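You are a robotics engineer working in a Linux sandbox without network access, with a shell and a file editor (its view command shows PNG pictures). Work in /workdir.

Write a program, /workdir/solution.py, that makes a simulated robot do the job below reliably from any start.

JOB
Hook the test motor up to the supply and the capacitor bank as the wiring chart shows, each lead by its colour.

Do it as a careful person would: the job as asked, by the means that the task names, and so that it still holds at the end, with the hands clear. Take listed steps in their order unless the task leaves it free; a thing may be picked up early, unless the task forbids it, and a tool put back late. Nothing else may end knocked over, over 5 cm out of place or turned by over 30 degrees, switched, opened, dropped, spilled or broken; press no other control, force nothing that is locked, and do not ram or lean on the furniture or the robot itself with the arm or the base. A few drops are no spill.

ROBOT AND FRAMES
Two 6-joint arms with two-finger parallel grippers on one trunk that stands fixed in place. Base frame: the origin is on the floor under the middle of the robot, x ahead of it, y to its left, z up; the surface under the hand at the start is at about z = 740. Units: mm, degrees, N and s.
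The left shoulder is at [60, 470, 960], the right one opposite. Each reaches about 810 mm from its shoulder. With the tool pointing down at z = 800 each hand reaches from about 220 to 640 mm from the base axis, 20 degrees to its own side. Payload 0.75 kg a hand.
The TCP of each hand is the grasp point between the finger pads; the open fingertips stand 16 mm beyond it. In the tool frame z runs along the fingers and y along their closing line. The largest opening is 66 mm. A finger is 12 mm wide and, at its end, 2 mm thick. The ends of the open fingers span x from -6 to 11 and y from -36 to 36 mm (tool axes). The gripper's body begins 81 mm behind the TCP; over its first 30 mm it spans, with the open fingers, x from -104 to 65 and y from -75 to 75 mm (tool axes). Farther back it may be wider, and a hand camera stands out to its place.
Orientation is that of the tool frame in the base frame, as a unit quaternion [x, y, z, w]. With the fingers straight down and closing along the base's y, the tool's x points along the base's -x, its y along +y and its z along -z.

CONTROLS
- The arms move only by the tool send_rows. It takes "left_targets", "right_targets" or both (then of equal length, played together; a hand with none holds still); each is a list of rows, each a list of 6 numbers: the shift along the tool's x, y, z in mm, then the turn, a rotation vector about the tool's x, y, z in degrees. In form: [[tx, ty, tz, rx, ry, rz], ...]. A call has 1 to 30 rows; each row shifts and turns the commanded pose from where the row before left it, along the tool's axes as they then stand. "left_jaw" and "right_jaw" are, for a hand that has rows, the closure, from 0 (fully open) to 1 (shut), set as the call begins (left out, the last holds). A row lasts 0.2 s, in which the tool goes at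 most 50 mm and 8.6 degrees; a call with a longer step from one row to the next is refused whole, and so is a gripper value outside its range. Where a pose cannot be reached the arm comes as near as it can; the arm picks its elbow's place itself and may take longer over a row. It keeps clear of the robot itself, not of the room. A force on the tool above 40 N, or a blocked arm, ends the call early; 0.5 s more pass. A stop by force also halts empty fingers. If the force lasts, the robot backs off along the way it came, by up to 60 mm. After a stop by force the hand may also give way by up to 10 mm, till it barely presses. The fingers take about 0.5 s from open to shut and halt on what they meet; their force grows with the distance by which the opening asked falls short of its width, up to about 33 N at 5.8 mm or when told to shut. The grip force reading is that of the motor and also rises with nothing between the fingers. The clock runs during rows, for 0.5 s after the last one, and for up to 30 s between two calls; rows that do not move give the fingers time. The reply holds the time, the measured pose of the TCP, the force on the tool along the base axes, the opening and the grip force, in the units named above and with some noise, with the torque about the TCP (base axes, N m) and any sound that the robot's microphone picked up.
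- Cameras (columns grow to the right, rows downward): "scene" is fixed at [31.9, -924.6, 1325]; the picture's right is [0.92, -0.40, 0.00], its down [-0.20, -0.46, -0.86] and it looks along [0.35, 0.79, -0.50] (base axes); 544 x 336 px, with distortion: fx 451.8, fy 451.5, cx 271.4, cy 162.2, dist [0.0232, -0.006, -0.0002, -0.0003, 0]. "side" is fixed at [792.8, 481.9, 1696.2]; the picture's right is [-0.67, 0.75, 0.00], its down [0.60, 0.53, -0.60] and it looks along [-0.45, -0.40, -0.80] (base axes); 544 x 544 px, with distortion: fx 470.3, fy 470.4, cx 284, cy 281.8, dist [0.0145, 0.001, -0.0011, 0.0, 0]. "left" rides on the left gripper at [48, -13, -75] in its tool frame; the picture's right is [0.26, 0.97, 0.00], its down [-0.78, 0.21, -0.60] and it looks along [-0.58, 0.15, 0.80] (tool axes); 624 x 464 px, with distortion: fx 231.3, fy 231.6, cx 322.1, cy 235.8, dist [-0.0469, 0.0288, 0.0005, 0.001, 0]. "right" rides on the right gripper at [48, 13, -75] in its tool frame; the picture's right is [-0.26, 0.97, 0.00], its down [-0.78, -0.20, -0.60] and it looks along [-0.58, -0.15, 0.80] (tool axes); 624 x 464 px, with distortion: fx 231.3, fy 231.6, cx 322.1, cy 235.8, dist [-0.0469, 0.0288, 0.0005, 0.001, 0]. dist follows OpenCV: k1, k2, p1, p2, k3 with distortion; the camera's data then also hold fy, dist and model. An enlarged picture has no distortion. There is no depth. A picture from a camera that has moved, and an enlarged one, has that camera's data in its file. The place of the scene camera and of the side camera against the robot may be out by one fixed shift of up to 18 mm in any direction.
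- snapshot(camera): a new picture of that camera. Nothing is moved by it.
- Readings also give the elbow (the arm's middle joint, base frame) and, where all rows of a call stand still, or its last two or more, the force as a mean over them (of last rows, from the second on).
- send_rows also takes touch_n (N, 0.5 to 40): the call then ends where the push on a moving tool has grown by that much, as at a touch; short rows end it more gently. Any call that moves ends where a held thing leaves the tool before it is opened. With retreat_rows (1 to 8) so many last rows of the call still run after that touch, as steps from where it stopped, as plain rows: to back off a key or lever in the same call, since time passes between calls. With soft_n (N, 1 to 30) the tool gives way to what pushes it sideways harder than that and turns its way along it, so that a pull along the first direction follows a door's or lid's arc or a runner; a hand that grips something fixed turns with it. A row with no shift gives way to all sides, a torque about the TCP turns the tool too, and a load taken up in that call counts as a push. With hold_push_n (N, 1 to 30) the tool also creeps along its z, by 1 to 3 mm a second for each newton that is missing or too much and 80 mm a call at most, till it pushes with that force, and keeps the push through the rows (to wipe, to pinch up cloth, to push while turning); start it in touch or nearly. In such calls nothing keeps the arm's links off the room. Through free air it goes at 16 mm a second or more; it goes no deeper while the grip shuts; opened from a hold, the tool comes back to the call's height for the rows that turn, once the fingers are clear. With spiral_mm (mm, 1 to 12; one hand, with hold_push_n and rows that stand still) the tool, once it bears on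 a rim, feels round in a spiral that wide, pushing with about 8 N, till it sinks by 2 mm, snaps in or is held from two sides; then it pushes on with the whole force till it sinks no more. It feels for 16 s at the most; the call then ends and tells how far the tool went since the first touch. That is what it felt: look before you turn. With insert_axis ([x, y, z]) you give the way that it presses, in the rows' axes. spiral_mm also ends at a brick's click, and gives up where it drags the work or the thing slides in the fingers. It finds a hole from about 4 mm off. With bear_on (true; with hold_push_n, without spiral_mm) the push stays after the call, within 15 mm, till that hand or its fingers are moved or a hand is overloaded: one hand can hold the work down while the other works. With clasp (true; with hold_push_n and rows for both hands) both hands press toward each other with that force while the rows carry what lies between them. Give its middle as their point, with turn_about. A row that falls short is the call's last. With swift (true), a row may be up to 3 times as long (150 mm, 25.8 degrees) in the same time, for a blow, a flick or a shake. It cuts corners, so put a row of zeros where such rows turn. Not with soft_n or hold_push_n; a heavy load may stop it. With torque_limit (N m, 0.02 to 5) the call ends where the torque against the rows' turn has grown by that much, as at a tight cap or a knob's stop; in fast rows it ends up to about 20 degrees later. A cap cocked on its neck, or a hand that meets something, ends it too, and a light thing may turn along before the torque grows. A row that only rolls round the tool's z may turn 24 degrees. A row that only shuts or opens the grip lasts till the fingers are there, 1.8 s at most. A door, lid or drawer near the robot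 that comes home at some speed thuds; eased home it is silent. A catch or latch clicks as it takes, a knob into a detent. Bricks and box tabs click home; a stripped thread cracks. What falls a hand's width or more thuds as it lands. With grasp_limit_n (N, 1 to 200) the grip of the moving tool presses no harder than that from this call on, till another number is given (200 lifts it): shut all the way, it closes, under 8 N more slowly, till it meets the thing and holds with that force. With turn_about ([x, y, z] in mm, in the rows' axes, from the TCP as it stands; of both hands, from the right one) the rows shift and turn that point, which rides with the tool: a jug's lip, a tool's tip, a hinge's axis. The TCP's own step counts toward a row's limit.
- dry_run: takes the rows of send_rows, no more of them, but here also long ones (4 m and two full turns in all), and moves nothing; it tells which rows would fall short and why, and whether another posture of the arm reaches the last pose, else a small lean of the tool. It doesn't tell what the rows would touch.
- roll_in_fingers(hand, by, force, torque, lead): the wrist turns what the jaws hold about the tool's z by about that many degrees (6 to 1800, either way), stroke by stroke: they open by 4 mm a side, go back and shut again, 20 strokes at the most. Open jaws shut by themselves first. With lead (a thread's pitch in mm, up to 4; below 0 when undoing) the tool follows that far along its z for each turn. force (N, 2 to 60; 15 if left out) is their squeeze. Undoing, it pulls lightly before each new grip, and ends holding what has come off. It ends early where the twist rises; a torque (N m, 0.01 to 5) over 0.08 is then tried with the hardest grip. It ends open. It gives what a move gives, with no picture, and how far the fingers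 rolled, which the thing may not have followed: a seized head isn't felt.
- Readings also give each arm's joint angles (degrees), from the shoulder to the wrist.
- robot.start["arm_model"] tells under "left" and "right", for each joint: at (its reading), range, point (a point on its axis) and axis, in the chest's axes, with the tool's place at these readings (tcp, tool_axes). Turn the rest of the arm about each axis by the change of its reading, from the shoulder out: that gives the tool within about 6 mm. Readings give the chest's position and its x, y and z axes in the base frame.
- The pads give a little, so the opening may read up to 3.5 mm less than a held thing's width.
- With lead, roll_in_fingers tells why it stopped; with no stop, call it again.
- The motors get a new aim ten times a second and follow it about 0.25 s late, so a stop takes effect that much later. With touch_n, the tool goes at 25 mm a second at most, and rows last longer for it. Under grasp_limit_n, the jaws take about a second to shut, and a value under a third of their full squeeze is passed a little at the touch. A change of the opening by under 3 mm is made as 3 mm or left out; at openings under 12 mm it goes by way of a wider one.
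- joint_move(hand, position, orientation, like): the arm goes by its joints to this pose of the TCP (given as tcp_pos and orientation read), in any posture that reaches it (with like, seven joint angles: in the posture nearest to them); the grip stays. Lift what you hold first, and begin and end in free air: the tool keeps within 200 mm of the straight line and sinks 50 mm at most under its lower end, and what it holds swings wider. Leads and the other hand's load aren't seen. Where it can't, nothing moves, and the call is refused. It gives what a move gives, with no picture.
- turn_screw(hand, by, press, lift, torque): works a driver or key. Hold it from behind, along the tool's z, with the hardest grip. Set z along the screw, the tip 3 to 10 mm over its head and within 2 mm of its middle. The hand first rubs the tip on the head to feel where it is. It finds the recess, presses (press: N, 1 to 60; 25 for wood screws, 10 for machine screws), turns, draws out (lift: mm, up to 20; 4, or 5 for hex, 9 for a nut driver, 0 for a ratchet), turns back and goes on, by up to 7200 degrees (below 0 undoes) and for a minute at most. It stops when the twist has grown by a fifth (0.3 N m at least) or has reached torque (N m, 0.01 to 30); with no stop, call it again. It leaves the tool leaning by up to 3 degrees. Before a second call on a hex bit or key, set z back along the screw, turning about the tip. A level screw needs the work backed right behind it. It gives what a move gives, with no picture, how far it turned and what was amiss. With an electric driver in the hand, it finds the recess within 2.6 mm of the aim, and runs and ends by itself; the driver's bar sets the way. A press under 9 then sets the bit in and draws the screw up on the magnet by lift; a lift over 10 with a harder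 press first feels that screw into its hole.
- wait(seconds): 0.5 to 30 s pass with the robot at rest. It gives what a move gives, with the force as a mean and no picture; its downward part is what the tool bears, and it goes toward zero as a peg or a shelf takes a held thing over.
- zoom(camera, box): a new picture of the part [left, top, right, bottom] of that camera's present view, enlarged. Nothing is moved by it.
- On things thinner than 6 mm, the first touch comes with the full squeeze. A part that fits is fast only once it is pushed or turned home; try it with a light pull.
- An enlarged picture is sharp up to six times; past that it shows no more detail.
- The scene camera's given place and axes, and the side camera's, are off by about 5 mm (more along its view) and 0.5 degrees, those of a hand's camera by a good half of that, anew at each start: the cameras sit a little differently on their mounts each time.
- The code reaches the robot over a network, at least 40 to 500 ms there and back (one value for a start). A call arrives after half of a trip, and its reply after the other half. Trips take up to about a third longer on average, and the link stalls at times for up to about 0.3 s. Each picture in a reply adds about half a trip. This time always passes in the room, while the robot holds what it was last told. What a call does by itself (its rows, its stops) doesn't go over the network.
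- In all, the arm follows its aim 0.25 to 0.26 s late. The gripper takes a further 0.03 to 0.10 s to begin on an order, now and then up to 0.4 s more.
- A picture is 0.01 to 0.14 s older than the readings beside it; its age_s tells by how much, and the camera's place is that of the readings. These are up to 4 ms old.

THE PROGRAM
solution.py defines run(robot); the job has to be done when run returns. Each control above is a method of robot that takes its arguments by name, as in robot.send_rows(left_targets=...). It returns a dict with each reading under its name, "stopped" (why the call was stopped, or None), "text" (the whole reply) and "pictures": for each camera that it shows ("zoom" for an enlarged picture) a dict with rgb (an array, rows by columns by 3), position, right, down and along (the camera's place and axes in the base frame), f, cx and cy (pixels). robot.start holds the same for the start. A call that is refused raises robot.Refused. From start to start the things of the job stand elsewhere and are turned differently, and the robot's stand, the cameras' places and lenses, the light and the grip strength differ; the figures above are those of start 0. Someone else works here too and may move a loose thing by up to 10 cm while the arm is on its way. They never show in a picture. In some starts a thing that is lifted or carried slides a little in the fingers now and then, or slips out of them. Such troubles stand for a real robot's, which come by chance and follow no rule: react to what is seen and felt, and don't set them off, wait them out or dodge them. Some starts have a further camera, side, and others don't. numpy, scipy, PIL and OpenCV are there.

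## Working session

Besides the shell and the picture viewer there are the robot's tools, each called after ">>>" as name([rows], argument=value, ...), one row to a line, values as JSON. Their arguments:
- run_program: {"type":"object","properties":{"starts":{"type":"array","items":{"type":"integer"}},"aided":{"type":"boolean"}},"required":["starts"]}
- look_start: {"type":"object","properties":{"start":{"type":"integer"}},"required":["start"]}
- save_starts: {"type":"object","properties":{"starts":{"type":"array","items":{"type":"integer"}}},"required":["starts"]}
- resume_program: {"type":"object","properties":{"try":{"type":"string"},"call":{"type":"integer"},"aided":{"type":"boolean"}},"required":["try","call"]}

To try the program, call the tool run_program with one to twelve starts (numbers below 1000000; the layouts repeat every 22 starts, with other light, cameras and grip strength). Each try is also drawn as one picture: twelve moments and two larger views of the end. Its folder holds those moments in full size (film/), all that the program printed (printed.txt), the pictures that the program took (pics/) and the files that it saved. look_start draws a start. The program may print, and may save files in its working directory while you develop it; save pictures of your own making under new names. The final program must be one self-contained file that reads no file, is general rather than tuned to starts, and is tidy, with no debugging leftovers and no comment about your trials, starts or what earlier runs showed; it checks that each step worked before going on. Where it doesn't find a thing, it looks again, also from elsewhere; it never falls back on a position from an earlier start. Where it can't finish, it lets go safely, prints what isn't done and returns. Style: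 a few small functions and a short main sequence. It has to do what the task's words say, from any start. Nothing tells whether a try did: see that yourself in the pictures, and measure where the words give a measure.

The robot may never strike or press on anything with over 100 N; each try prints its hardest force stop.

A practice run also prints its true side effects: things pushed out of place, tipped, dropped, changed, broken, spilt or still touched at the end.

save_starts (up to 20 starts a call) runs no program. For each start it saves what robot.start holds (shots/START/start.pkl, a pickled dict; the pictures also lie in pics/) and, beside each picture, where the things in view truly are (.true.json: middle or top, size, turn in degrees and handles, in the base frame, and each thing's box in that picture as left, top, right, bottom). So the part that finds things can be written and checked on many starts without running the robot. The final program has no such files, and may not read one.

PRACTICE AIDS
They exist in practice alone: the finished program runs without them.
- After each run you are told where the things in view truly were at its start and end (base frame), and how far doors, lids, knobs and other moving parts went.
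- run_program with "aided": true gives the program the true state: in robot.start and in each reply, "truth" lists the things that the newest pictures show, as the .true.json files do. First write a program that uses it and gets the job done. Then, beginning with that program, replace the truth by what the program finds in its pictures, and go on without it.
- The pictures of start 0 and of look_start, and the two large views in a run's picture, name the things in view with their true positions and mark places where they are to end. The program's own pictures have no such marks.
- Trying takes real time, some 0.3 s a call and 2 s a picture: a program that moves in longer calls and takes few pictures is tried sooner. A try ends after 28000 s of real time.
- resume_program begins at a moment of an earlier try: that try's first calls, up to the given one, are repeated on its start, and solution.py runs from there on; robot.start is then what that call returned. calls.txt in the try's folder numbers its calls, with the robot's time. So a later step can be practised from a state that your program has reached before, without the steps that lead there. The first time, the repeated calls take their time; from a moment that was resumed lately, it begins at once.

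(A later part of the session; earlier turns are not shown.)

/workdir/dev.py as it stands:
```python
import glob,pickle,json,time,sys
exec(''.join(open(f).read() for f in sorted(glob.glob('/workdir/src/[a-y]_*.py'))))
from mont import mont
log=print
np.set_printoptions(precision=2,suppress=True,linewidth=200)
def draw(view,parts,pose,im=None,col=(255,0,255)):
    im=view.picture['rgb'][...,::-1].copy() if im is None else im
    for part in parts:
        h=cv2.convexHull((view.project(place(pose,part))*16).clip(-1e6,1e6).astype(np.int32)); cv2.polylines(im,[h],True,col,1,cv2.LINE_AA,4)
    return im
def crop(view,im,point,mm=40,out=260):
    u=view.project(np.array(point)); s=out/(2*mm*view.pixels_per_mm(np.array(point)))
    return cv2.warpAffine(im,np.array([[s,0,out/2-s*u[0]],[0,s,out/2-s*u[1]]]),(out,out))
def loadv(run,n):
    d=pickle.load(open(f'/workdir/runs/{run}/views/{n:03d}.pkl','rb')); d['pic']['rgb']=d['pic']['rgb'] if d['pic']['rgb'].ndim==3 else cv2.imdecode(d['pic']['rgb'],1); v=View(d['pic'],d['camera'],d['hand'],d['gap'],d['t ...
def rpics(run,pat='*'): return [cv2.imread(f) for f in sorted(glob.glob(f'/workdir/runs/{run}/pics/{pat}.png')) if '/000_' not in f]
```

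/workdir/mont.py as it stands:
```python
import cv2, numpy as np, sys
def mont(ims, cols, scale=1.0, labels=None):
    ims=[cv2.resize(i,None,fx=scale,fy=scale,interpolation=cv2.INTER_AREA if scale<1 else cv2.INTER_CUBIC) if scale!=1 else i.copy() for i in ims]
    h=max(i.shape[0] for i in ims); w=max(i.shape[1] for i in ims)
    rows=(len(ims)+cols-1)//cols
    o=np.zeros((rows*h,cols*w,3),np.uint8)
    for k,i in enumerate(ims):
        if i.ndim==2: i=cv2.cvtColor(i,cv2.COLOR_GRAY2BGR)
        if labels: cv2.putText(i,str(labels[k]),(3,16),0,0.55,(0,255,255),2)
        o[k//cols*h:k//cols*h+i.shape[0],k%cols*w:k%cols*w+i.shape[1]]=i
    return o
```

View /workdir/v/a.png

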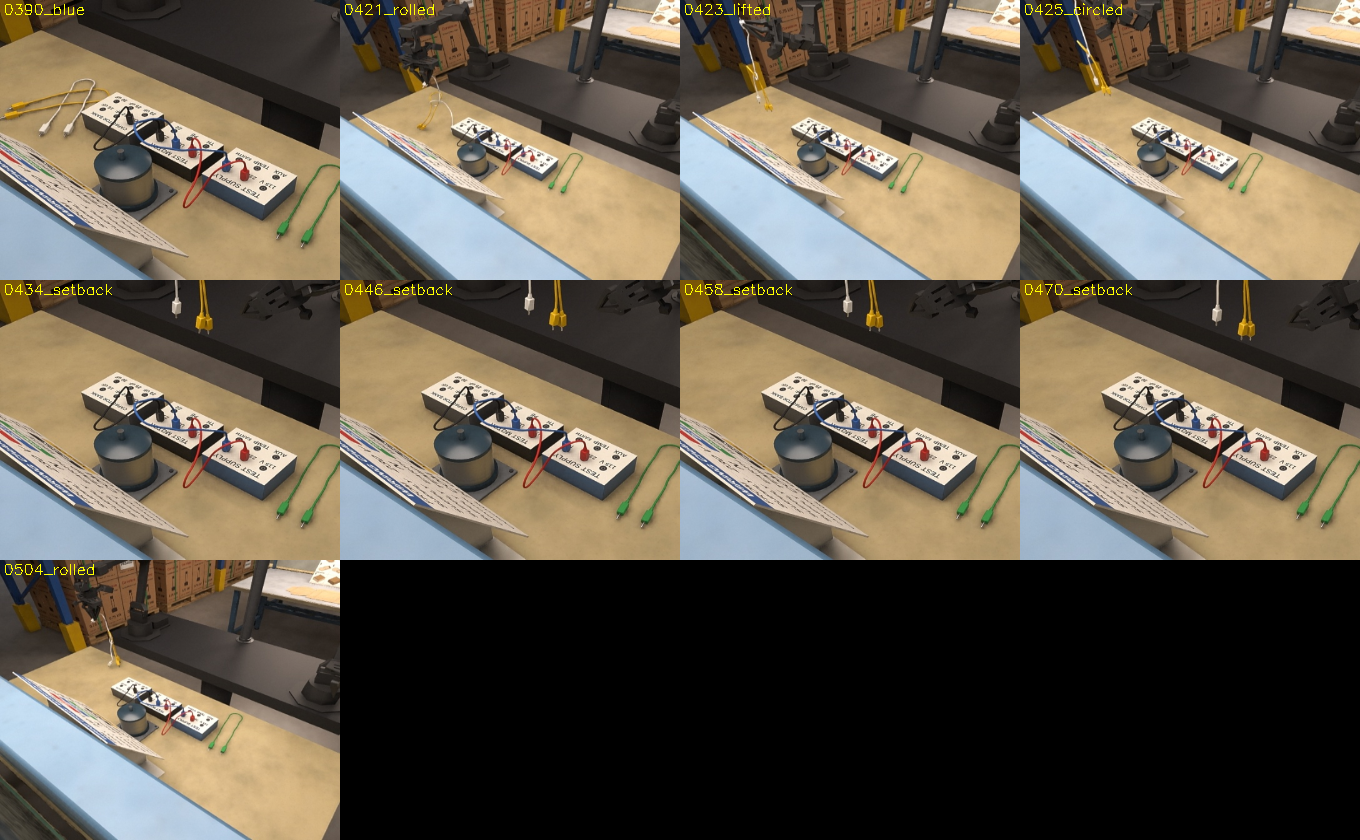

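```bash
cd /workdir && python3 - <<'E'
import cv2,glob,sys,pickle
sys.path.insert(0,'/workdir')
from mont import mont
R='/workdir/runs/028_start117/'
def v(n):
    d=pickle.load(open(R+'views/%03d.pkl'%n,'rb')); return cv2.imdecode(d['pic']['rgb'],1)[...,::-1].copy()
out=[]
im=cv2.imread(R+'over/0390_blue.jpg'); h,w=im.shape[:2]; out.append(im[int(h*.22):int(h*.55),0:int(w*.36)])
for f in ('0421_rolled','0423_lifted','0425_circled'):
    im=cv2.imread(R+'over/%s.jpg'%f); h,w=im.shape[:2]; out.append(im[0:int(h*.55),int(w*.08):int(w*.5)])
out+= [v(n) for n in (89,98,99,100)]
cv2.imwrite('/workdir/v/a.png',mont([cv2.resize(i,(380,330),interpolation=cv2.INTER_CUBIC) for i in out],4))
E
```

```text
(no output)
```

View /workdir/v/a.png

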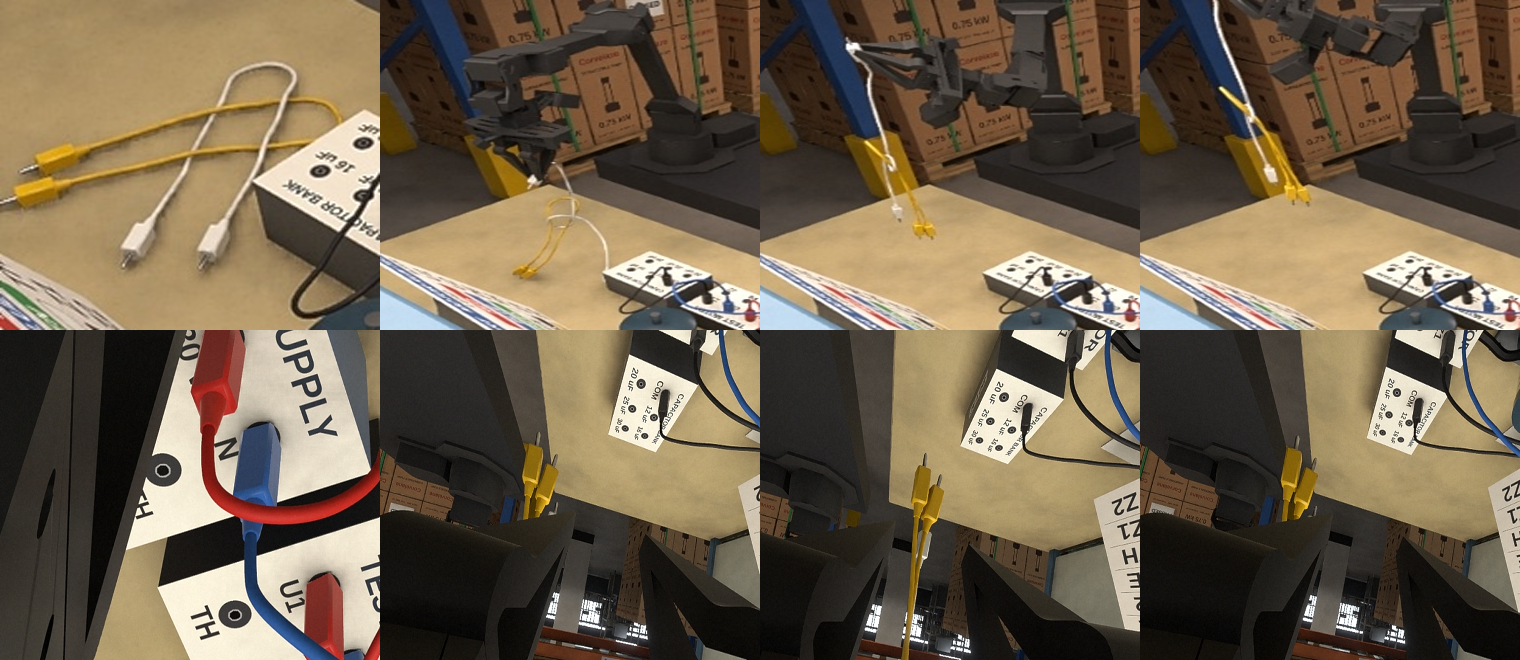

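```bash
cd /workdir && cat ins.sh; f(){ awk -v a=$2 -v b=$3 '/^CHECKPOINT/{on=($4>=a&&$4<b)} on' runs/028_start$1/log.txt | grep -v "^  upstream\|sank and\|CHECKP\|^  \.\." | sed 's/  */ /g; s/\[ /[/g' | cut -c1-110 | tr '\n' ';' | fold -w 2000; echo; echo; }; f 119 112 142; f 124 273 320; f 127 64 102; f 127 235 260; f 127 437 495
```

```text
#!/bin/bash
# ins.sh RUN_START from_call to_call
awk -v a=$2 -v b=$3 '/^CHECKPOINT/{c=$(NF-4)} c>=a&&c<b' /workdir/runs/${1/_/_start}/log.txt | grep -v "^  \.\.\|hanging\|lying\|!! stopped send_rows it sank" | sed 's/  */ /g; s/\[ /[/g; s/\. / /g; s/\.\]/]/g; s/heard://g' | cut -c1-130
 carry 230 V [35.7 -1.1 130.8 -48.3 47.7 88.7] [69.3 32.2 129. -87.2 67.1 161.6] 10 -20.32; held 36 [2.3 -0.1 2.3 0.4 12.9 -0.8] 0.75 11.8; aim 37 [-0.6 0.1 -0.2] [-0. 0. 0.1] 4 1.0; held 38 [2.6 -0.1 3. -0.3 6.5 0.1] 0.71 11.8; aim 39 [-0.7 0. -0.1] [-0. 0.1 0.1] 6 1.0; over [1.5 1.7 -3.3] 247.3; felt [-8. 3.2 5. ] [-2. 0. 8.4] 265.4 ; unload [-8.2 3.3 4.9] [-0.5 -1. 0.9] ; pull 6 [-8.5 4.3 4.3] [-0.3 0.8 -3.7] 11.8 ; pull 12 [-10.5 2.2 -2.1] [-0.7 -0.1 -4.2] 11.8 ; held 40 [4. -0.1 1. -0. 29.5 -1. ] 0.74 11.8; setback the plug does not sit well between the fingers;

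 carry COM [27.7 15.9 106.1 -45.8 30.2 64.6] [54.7 41.2 101.1 -99.8 44. 137.7] 0 0.0; held 75 [-2.3 -0.3 -3.1 0.5 7.2 1.2] 0.75 11.8; aim 76 [0.3 0.4 0.3] [0.1 -0.1 0.2] 6 1.0; held 77 [-2.3 -0.3 -3.1 0.4 7.7 0.2] 0.72 11.8; aim 78 [0.3 0.2 0.6] [0.1 -0.1 0.3] 7 1.0; over [3.4 -2.4 -1.3] 578.6; felt [2.7 -0.1 5. ] [3. 2. 7.7] 595.8 ; press 14 [4.5 -0.5 5.6] [10.8 8.1 8.2] ; press 20 [4.2 -0.8 6. ] [-0. 0.2 19.9] ; press 25 [4.3 -0.7 6.1] [-0.3 -1.5 25.9] ; press 29 [4.2 -0.7 6.2] [-0.8 -0.9 29.7] ; press 32 [4.3 -0.7 6.4] [-3.1 -1.9 33.9] ; press 33 [6.2 -0.4 11.3] [-1.7 -0. 34.3] ; press 33 [5.6 0.1 11.5] [3.8 4.4 27.7] ; press 34 [5.5 -0.5 11.5] [2.8 -0.8 32.2] ; press 34 [6.1 -0.2 16.9] [1.9 7.1 31.7] ; press 35.5 [6. -0. 16.9] [1.2 -2.2 34.4] ; unload [6.2 -0.1 15.8] [3.2 2.7 -1.9] ; pull 6 [5.8 0. 15.3] [2.4 1.7 -6.8] 11.8 ; pull 12 [1.8 3.6 2.8] [-0. 0. -4.3] 11.8 ; pull 17 [15.7 -16.7 6.9] [3. 5.2 -5.3] 11.8 ; pull 21 [12.2 -0.8 -19. ] [0.2 -0.1 -3.8] 11.8 ; held 79 [-5.7 -0.4 -7.5 -0.6 -0.8 -0.4] 0.51 11.8; aim 80 [0.6 0.5 0.4] [0.1 -0.1 0.2] 6 1.0; held 81 [-2.6 -0.1 -0.7 -0.7 6.8 0.2] 0.54 11.8; aim 82 [0.6 0.2 0.3] [0.1 -0.1 0.2] 6 1.0; setback the plug does not show between the fingers;

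 hanging [27, 28] [377.1 55. 916.8] [-5. 3.4 18.9 0.9 0.6 0.7] quality 2.16; awkward 0 0.86 0.62 [72.9 16.9 69.7 -128.1 73.3 -80. ]; hanging [27, 28, 29] [377.2 55.7 916.1] [-0.7 -0.1 0.8 0.9 2.3 5.1] quality 2.08; hanging [28, 29, 30] [377.3 56.3 915.8] [-0.6 0. 0.2 -0. 1. 2.4] quality 2.0; catch [0.1 2. 5.2] [1.7 1.8 3.1] [-0.2 -0.2 0.3 0.1 -0. 0.1] [50.8 32.2 82.3 49.1 32. -68.4]; gap 11.8; hang 456.85 [-3.3 7.3 -5.4]; held 31 [-4.3 1.2 -2.6 -0.1 -3.5 0.3] 0.59 11.8; held 32 [1.8 1.1 -1. -0. -0.9 1. ] 0.7 12.0; carry U1 [50.8 32.5 82.1 49.5 31.9 -69. ] [51.7 58. 55.9 -2.5 19.8 3.6] 50 -6.16; held 33 [-9.4 1.2 -1.6 0.2 3.1 -0.3] 0.67 11.8; setback the plug does not sit well between the fingers;

 carry U2 [51.8 33.1 78.2 45. 33.8 -63. ] [54.8 53.3 67.1 -53.4 22.1 68.4] 30 -2.34; held 61 [-2.9 1.8 -4.6 -0.3 -4.1 -0.7] 0.57 11.8; aim 62 [-0.8 0. -0.3] [-0.3 -0.1 -0. ] 8 1.0; held 63 [-3.7 1.7 -4.3 -0.1 -1.6 -0.7] 0.61 11.8; aim 64 [-0.6 -0.1 -0.1] [-0.3 -0.1 -0.1] 8 1.0; over [3.3 -2. -2.7] 449.6; felt [3. 1. 4.5] [-1.7 -2.2 6.5] 456.8 ; unload [3.3 0.9 4.4] [1.4 -0.1 -3.8] ; pull 6 [3. 0.9 3.8] [-0.5 1.5 -6. ] 11.8 ; pull 12 [1.8 1.3 1.6] [-1.1 0.2 -7.2] 11.8 ; pull 17 [-1.5 3.9 -31. ] [4.8 7.6 -4.7] 11.8 ; held 65 [-9.7 1.3 -1.9 0.3 7. -0.7] 0.64 11.8; setback the plug does not sit well between the fingers;

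 carry Z1 [45.9 28.1 87. 49.8 40.7 -75.9] [61.2 57.4 67.1 -81.8 51.4 116.4] 0 -5.81; held 104 [2.1 1.1 -0.4 -0.4 14.6 1.2] 0.67 12.0; aim 105 [-0.1 0.3 0. ] [-0.2 0.2 -0.1] 4 1.0; held 106 [2. 1.2 -0.4 -0.3 14.5 0.3] 0.69 12.0; aim 107 [-0.1 0.1 0.2] [-0.2 0.1 -0. ] 4 1.0; over [1.9 1.4 -3.6] 780.4; felt [-5.4 -5.6 1. ] [-1.1 0.6 8.2] 799.0 ; unload [-9.5 2.5 0.6] [-2.8 4.5 1. ] ; pull 6 [-7.1 7.6 1. ] [5.2 -8.9 -0.1] 12.0 ; pull 12 [-5.5 9.2 -18.3] [5.1 -8.6 0.1] 12.0 ; held 108 [1.8 1.2 -1. -0.3 18.2 0.8] 0.69 12.0; aim 109 [-0.2 0.2 -0.1] [-0.2 0. -0.2] 3 1.0; held 110 [1.8 1.1 -0.9 -0.1 19. 0.5] 0.69 12.0; aim 111 [-0.2 0.1 0. ] [-0.1 0.1 0. ] 4 1.0; over [-0.7 0.7 -2. ] 816.4; felt [-8. -7.5 1. ] [0. -0.3 8.4] 834.8 ; unload [-18.6 8. 0.3] [-2.2 4.2 1.5] ; pull 6 [-17.2 11. 0.7] [5.3 -9.1 -0.2] 12.0 ; pull 12 [-15.8 12.9 -18.6] [5.2 -9. 0.2] 12.0 ; held 112 [1.5 1.2 -1.5 -0.4 20.7 0.3] 0.7 12.0; aim 113 [-0.2 0.2 -0.1] [-0.3 0. -0.3] 3 1.0; held 114 [1.2 1.2 -1.5 -0.6 19.4 0.1] 0.68 12.0; aim 115 [-0.3 0.1 -0.1] [-0.1 0.1 -0.1] 4 1.0; over [5.1 2.7 -0.2] 850.8; felt [-5.4 -4.1 4.5] [-0.6 1. 8.3] 869.2 ; unload [-4.2 -5.5 4.4] [3.9 -5.3 -0.2] ; pull 6 [-0.9 -14.9 -4.6] [1.9 -3.2 -0.4] 12.0 ; held 116 [1. 1.2 -3.8 -0.1 42.6 0.1] 0.62 12.0; setback the plug does not sit well between the fingers;
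```

```bash
cd /workdir && f(){ awk -v a=$2 -v b=$3 '/^CHECKPOINT/{on=($4>=a&&$4<b)} on' runs/028_start$1/log.txt | grep "^  catch\|^  gap\|^  held\|^  carry\|setback\|CHECKP" | sed 's/  */ /g; s/\[ /[/g; s/CHECKPOINT black call/\n/; s/clock.*//; s/\(catch \[[^]]*\] \[[^]]*\]\) \[[^]]*\]/\1/' | cut -c1-110 | tr '\n' ';' | sed 's/;;/\n/g'; echo; echo; }; f 127 495 695;  f 127 1287 1499; f 127 1622 1810; python3 show.py 028_127 135 136 141 142 147 148 317 318 323 324 329 330 335 336 374 375 380 381 cols=6 w=240
```

```text
; 495 ; gap 12.0; held 129 [2. 1.2 -0.8 -0.3 0. 0.1] 0.8 12.0
 532 ; catch [-20.1 -0.5 -2.9] [-2.6 -5.5 -2.9] [53.9 27.9 83.6 38.4 22.1 -71.8]; gap 12.0; held 134 [-0.5 0.9 -1.5 -1.1 22.3 0.1] 0.64 12.0; held 135 [1.6 1.2 -0.8 0.7 -0.1 -0.4] 0.75 11.8
 564 ; catch [-18. 6.5 27.4] [9.1 20.5 6.5] [48.5 37. 61.9 34.4 59.6 -87.1]; gap 12.0; held 140 [-0.3 1.3 0. 0.3 23.5 -0.8] 0.67 12.0; held 141 [1.2 1.2 -0.8 0.9 0.3 -0.1] 0.77 11.8
 594 ; catch [-24.3 -4. -28. ] [-14.4 18.1 -6.9] [62.6 23.1 95.5 -89.8 13.8 72.1]; gap 12.0; held 146 [-2.3 1.3 1.8 0.8 21.5 -0.1] 0.7 12.0; held 147 [1.1 1.2 -1.1 1.3 -2.3 -0.3] 0.76 11.8
 624 ; carry Z1 [62.6 23.2 95.3 -89.6 13.7 71.8] [60.9 55.2 78.6 -105.7 48.7 133.9] -10 -4.4; held 148 [-2.2 1.2 1.8 0.4 22.1 -0.3] 0.69 11.8; setback the plug does not sit well between the fingers
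 633 ; catch [-25.6 8.4 27. ] [10.7 19.5 16. ] [49. 35.3 71.7 34.1 47.9 -95.2]; gap 12.0; held 153 [3.6 1.7 -2.6 0.9 22.2 2. ] 0.63 12.0; held 154 [0.7 1.2 -1.1 0.9 -0.2 0.3] 0.78 11.8
 663 ; gap 12.0; held 162 [-1.5 1.1 0.7 1.6 -1. 0.2] 0.79 12.0;

; 1287 ; gap 12.0; held 312 [0.5 1.3 -2. 0.6 -0.6 1. ] 0.77 12.0
 1306 ; catch [-6.1 0.6 -28.1] [-10.5 12.4 -4.2] [58.4 24.4 97.3 -7.5 8.5 1.1]; gap 12.0; held 317 [-0. 1.3 1.4 0.4 13.9 0.3] 0.68 12.0; held 318 [-0.2 1.2 -1.9 0.9 0.5 0.1] 0.79 11.8
 1338 ; catch [-12.7 5.2 27.6] [-6.1 11.7 -82.9] [46.2 38.7 67.8 41.2 58.7 -92.3]; gap 12.0; held 323 [0.4 1.1 -5.6 -1.1 12.8 0.3] 0.61 12.0; held 324 [-0.5 1.2 -2. 0.9 0.1 -0. ] 0.78 11.8
 1370 ; catch [-18.5 -2. -12.4] [-2.8 -1.3 -3. ] [55.7 24.4 95.8 52.2 8.8 -78.5]; gap 12.0; held 329 [1.4 1.1 0.2 -0.4 0.7 -1.1] 0.68 12.0; held 330 [-0.8 1.2 -2.1 0.9 0. 0.3] 0.78 11.8
 1401 ; catch [-19.8 -4.4 -24.7] [-3.5 -0.1 87. ] [59.7 26.4 100.6 41.3 -8.4 -58.3]; gap 12.0; held 335 [1.9 0.8 -0.7 -1.1 -1.6 -0.5] 0.67 12.0; held 336 [-1. 1.1 -2.2 0.8 -0. 1.1] 0.76 11.8
 1431 ; gap 12.0; held 349 [2.2 1.2 2.3 0.7 -2.9 -0.3] 0.77 12.0
 1467 ; catch [2.5 -14.5 -27.7] [-4.5 -5.7 81.6] [57.1 29.6 96.6 131. 11.8 -128.6]; gap 12.0; held 354 [-1.4 1. -2.4 -0.8 -5.6 -0.2] 0.71 12.0; held 355 [1.9 1.2 2.2 0.4 -3. -0.4] 0.75 12.0;

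; 1622 ; catch [21.9 2. 0.4] [2.7 18.2 -0.9] [57.5 29.1 90.9 47.8 13. -84.1]; gap 12.0; held 374 [0.7 1.2 -1.5 -0.2 18.3 0.6] 0.72 12.0; held 375 [-2.8 1.4 -0.3 -1.3 -1.2 -0.3] 0.61 12.0
 1652 ; catch [-17.8 -2.4 -28.1] [-11.1 11.9 -9.3] [63. 28.2 93.6 96.4 -10.4 -108.9]; gap 12.0; held 380 [-0. 0.9 -0.2 -1. 13.7 0.9] 0.67 12.0; held 381 [0.5 1.2 -1.6 0.5 17.7 0.1] 0.75 12.0
 1682 ; catch [-19.9 -2.9 -28.1] [-0.1 16.6 76.7] [62.6 29.5 94.7 78.3 -11.2 -91.6]; gap 12.0; held 386 [-1.6 1.3 -1. 0.1 16.3 -1. ] 0.66 12.0; held 387 [0. 1.2 -1.7 0.5 17.6 -0.2] 0.76 12.0
 1714 ; gap 11.8; held 398 [2.2 1.1 1.8 0.5 1.7 1. ] 0.78 11.8
 1748 ; catch [-19.6 -11.7 29.4] [-5.4 -3.9 4. ] [48.4 47.4 60.9 61.1 52.6 -112. ]; gap 12.0; held 403 [2.9 1.3 -3. 0.5 1.4 -0.9] 0.59 12.0; held 404 [1.9 1.2 1.7 0.8 2. -0.2] 0.75 11.8
 1780 ; catch [-25.4 -3.5 0.8] [-3.1 -5.9 2.4] [55.2 30. 90. 69.8 15.4 -109.1]; gap 12.0; held 409 [1.5 0.9 -0.3 -0.1 -5.3 0. ] 0.62 12.0; held 410 [1.5 1.1 1.5 0.8 1.5 0.3] 0.75 11.8;
Traceback (most recent call last):
  File "/workdir/show.py", line 21, in <module>
    show(items,**o)
    ~~~~^^^^^^^^^^^
  File "/workdir/show.py", line 9, in show
    P,sh=fit_shape([v],PLUG,v.hand@L['held'],(1.5,1.5,4,1.5,6,1.5),plug_edge(c),(4,2,1,.5)); draw(v,PLUG,P,im)
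                                   ~^^^^^^^^
KeyError: 'held'
```

View /workdir/v/a.png

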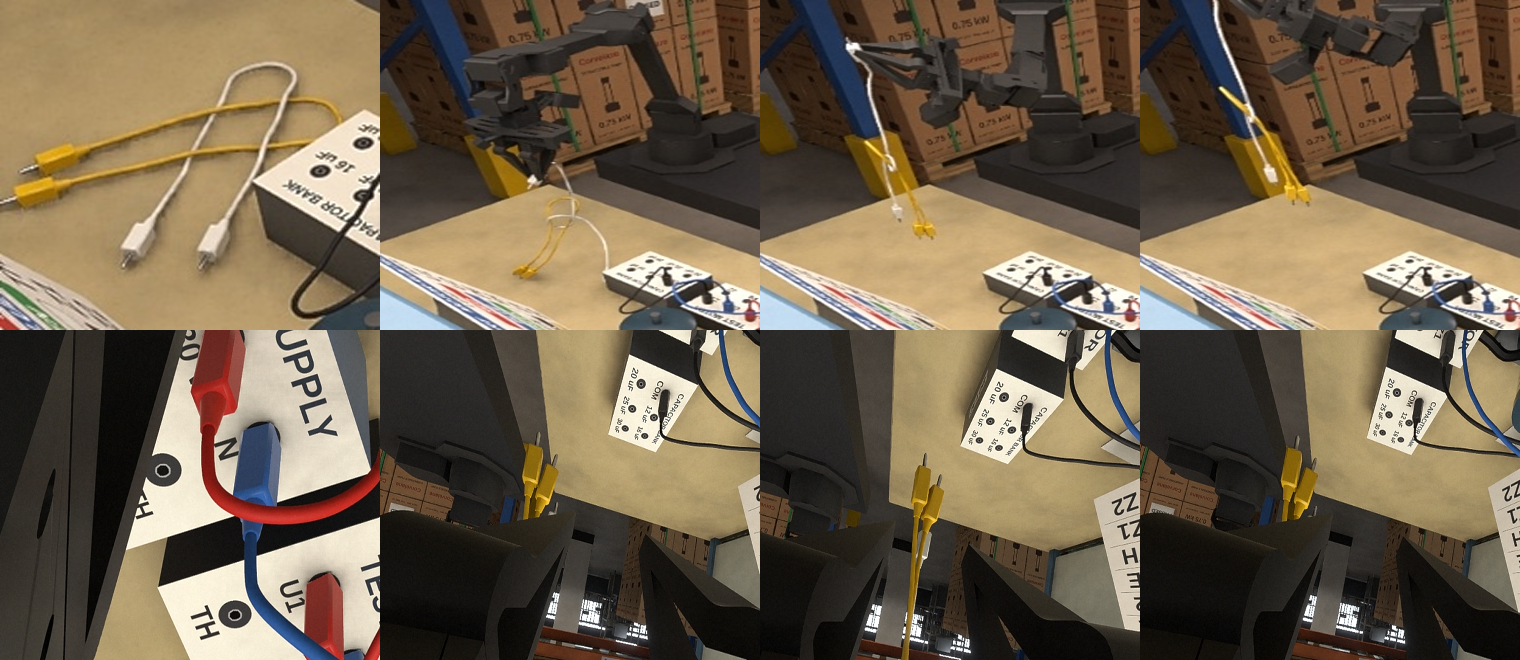

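```bash
cd /workdir && cat > pix.py <<'E'
"""pix.py 028_119 o769:x0,y0,x1,y1 v174 ... cols=4 w=340 : over pictures (fractions in %) and hand views"""
import cv2,glob,sys,pickle,numpy as np
from mont import mont
o=dict(cols=4,w=340); out=[]; box=None
for a in sys.argv[1:]:
    if '=' in a: k,x=a.split('='); o[k]=int(x); continue
    if '_' in a: R='/workdir/runs/'+a.replace('_','_start'); continue
    if a[0]=='b': box=[int(x)/100 for x in a[1:].split(',')] if len(a)>1 else None; continue
    if a[0]=='o':
        f=min(sorted(glob.glob(R+'/over/*')),key=lambda f:abs(int(f.split('/')[-1][:4])-int(a[1:]))); im=cv2.imread(f); t=f.split('/')[-1][:-4]
    else:
        d=pickle.load(open(R+'/views/%03d.pkl'%int(a[1:]),'rb')); im=cv2.imdecode(d['pic']['rgb'],1)[...,::-1].copy(); t=a
        if im.mean()<70: im=np.uint8((im/255.)**.6*255)
    if box: h,w=im.shape[:2]; im=im[int(box[1]*h):int(box[3]*h),int(box[0]*w):int(box[2]*w)]
    im=cv2.resize(im,(o['w'],int(o['w']*.78)),interpolation=cv2.INTER_AREA if im.shape[1]>o['w'] else cv2.INTER_CUBIC); cv2.putText(im,R.split('start')[1]+' '+t,(3,14),0,.5,(0,255,255),1); out.append(im)
cv2.imwrite('/workdir/v/a.png',mont(out,o['cols']))
E
ls runs/028_start119/over | awk -F_ '$1>735 && $1<800' | tr '\n' ' '; ls runs/028_start126/over | awk -F_ '$1>660 && $1<800' | tr '\n' ' '; ls runs/028_start124/over | awk -F_ '$1<100' | tr '\n' ' '; python3 pix.py 028_119 o745 o750 o766 o771 028_126 o695 o701 v168 v170 v172 v174 o745 028_124 o76
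```

```text
0741_released.jpg 0745_trailed.jpg 0747_trailed.jpg 0749_trailed.jpg 0751_carried.jpg 0768_released.jpg 0770_setback.jpg 0773_white.jpg 0776_setback.jpg 0781_setback.jpg 0786_setback.jpg 0791_setback.jpg 0666_rolled.jpg 0668_aside.jpg 0673_carried.jpg 0691_released.jpg 0695_trailed.jpg 0697_trailed.jpg 0699_trailed.jpg 0701_carried.jpg 0753_released.jpg 0755_white.jpg 0069_rolled.jpg 0071_lifted.jpg 0073_setback.jpg 
```

View /workdir/v/a.png

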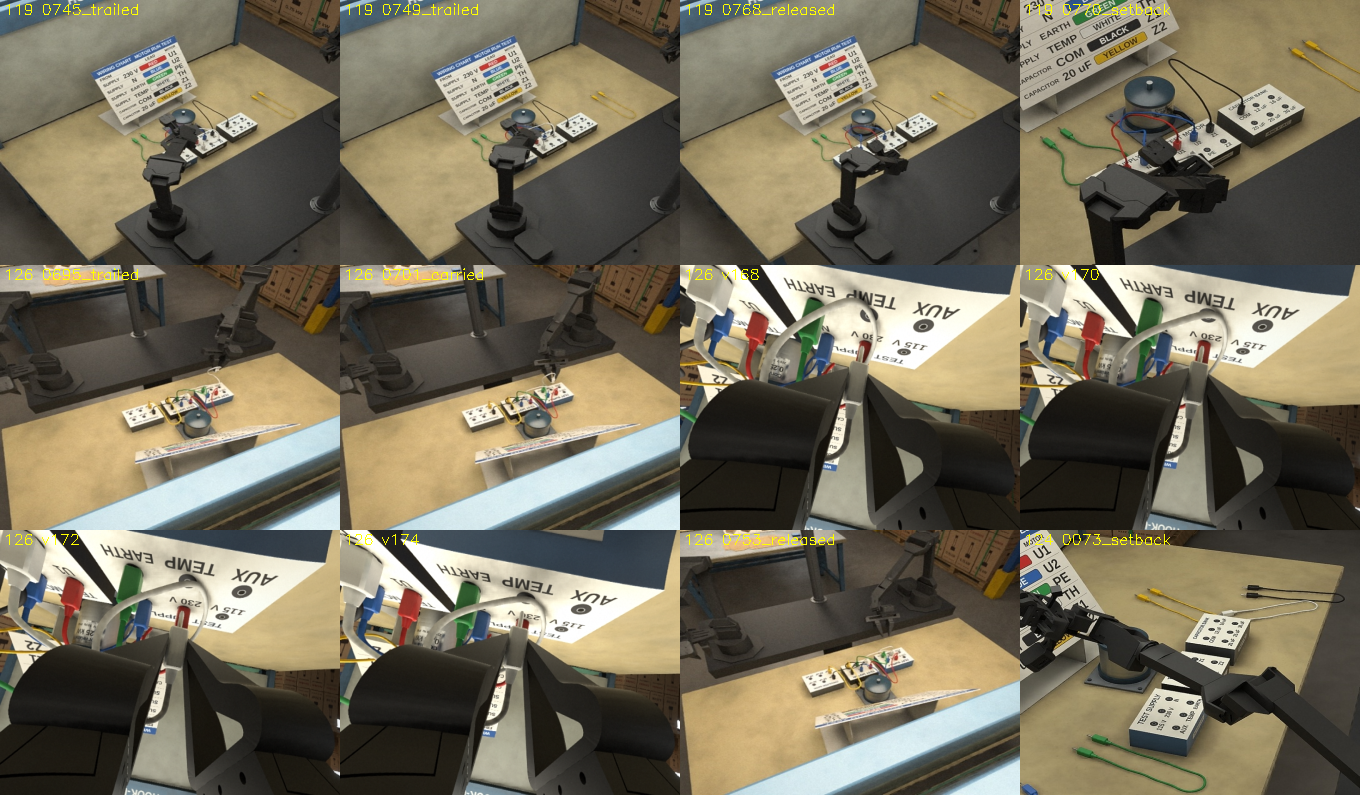

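```bash
cd /workdir && grep -A6 "CHECKPOINT red call 66" runs/028_start124/log.txt | cut -c1-330; python3 - <<'E'
import pickle,numpy as np
np.set_printoptions(precision=0,suppress=True)
for r,c in (('124',66),('124',81),('119',774),('119',779),('119',794)):
    n,B,A=pickle.load(open(f'/workdir/runs/028_start{r}/cp_{c}.pkl','rb')); print(r,c,A['left']['joints'],A['left']['read_pose'][:3,3])
E
python3 pix.py 028_124 o69 o71 o73 028_119 b25,25,75,85 o751 o768 b o770 o773 o791 028_126 b35,25,85,70 o673 o691 o695 o697 b25,15,85,75 o755 cols=4 w=380
```

```text
CHECKPOINT red call 66 clock 139.2 view 29
  !! stopped send_rows  the force on the tool passed its limit at 40 N (the reading move
 setback stopped in row 20 (left hand): the force on the tool passed its limit at 40 N (the readings are from after the stop); the commanded pose is now the measured one
CHECKPOINT red call 81 clock 185.4 view 29
    lying red [30, 34] [438.9 399.2 741.8] -59.57 tilt -0.28 score 1.4 [0.9 0.2 0.7] 1.0 0.0
 plugs [(array([-57., 396., -41.]), -60, 0, np.float32(0.01))]
 plan 0.0 left (35, 0, 0) [ -7.1  28.4 127.4  80.1  30.   43.1]
124 66 [  7.  50.  71.  19.  20. 157.] [704. 369. 796.]
124 81 [-18. -25. 117.   3.  84. -18.] [ 294.  536. 1047.]
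119 774 [ 77.  -2. 142. -63.  57. 138.] [262. 259. 898.]
119 779 [ 73.  -5. 143. -61.  57. 135.] [273. 276. 907.]
119 794 [ 69. -11. 145. -60.  56. 127.] [282. 298. 920.]
```

View /workdir/v/a.png

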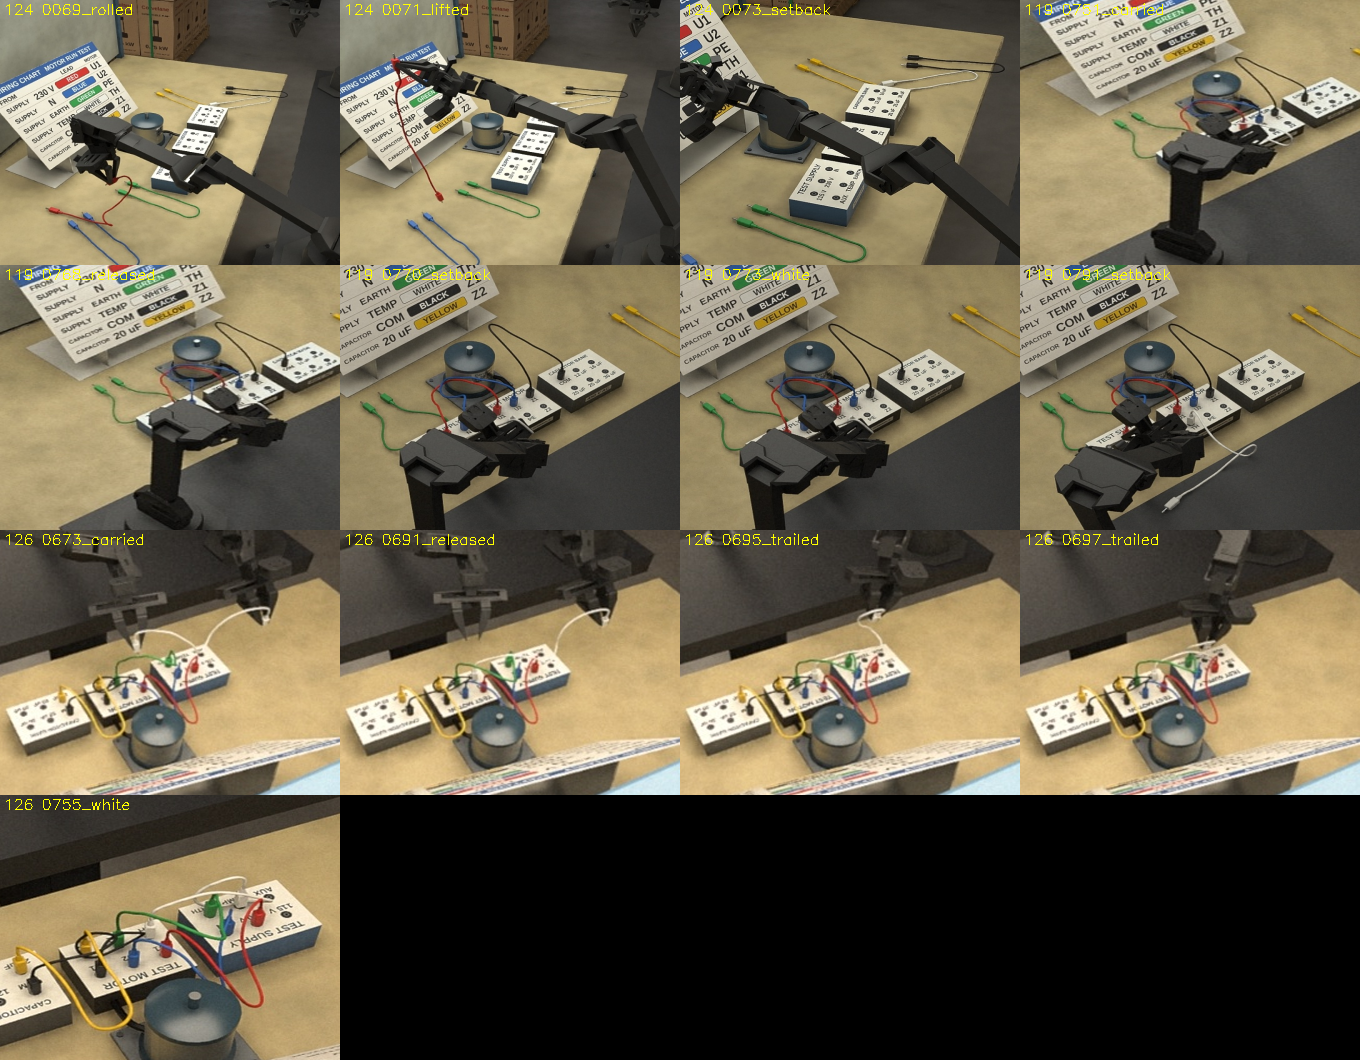

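```bash
cd /workdir && awk '/^CHECKPOINT/{on=($4>=721&&$4<774)} on' runs/028_start119/log.txt | grep "carry\|held" | cut -c1-150; python3 pix.py 028_119 v171 v175 v177 b35,40,60,70 o741 o745 o747 o749 o751 o768 b30,40,75,90 o770 o781 o786 cols=4 w=380
```

```text
  carry TH [ 62.7  30.   92.1  75.1  35.4 -83.4] [ 76.9  54.8  60.8 -46.9  57.9  93.9] 10 -0.62
  held 170 [ 0.  -0.2  1.5 -0.2 -5.4 -0.1] 0.75 11.8
  held 172 [-0.  -0.3  1.5  0.  -5.7  0.7] 0.72 11.8
  !! stopped send_rows  it sank and bears again, or is held from two sides; the com press_home
  carry TEMP [ 40.4  -9.2 139.2 -48.6  44.6  86.7] [ 68.   18.6 138.4 -87.   47.1 152.9] 0 0.0
  held 174 [ 0.4 -0.3  2.7  0.4  1.4 -0.5] 0.72 11.8
  held 176 [ 0.5 -0.3  2.7  0.2  1.3  0.2] 0.72 11.8
  !! stopped send_rows  it sank and bears again, or is held from two sides; the com press_home
```

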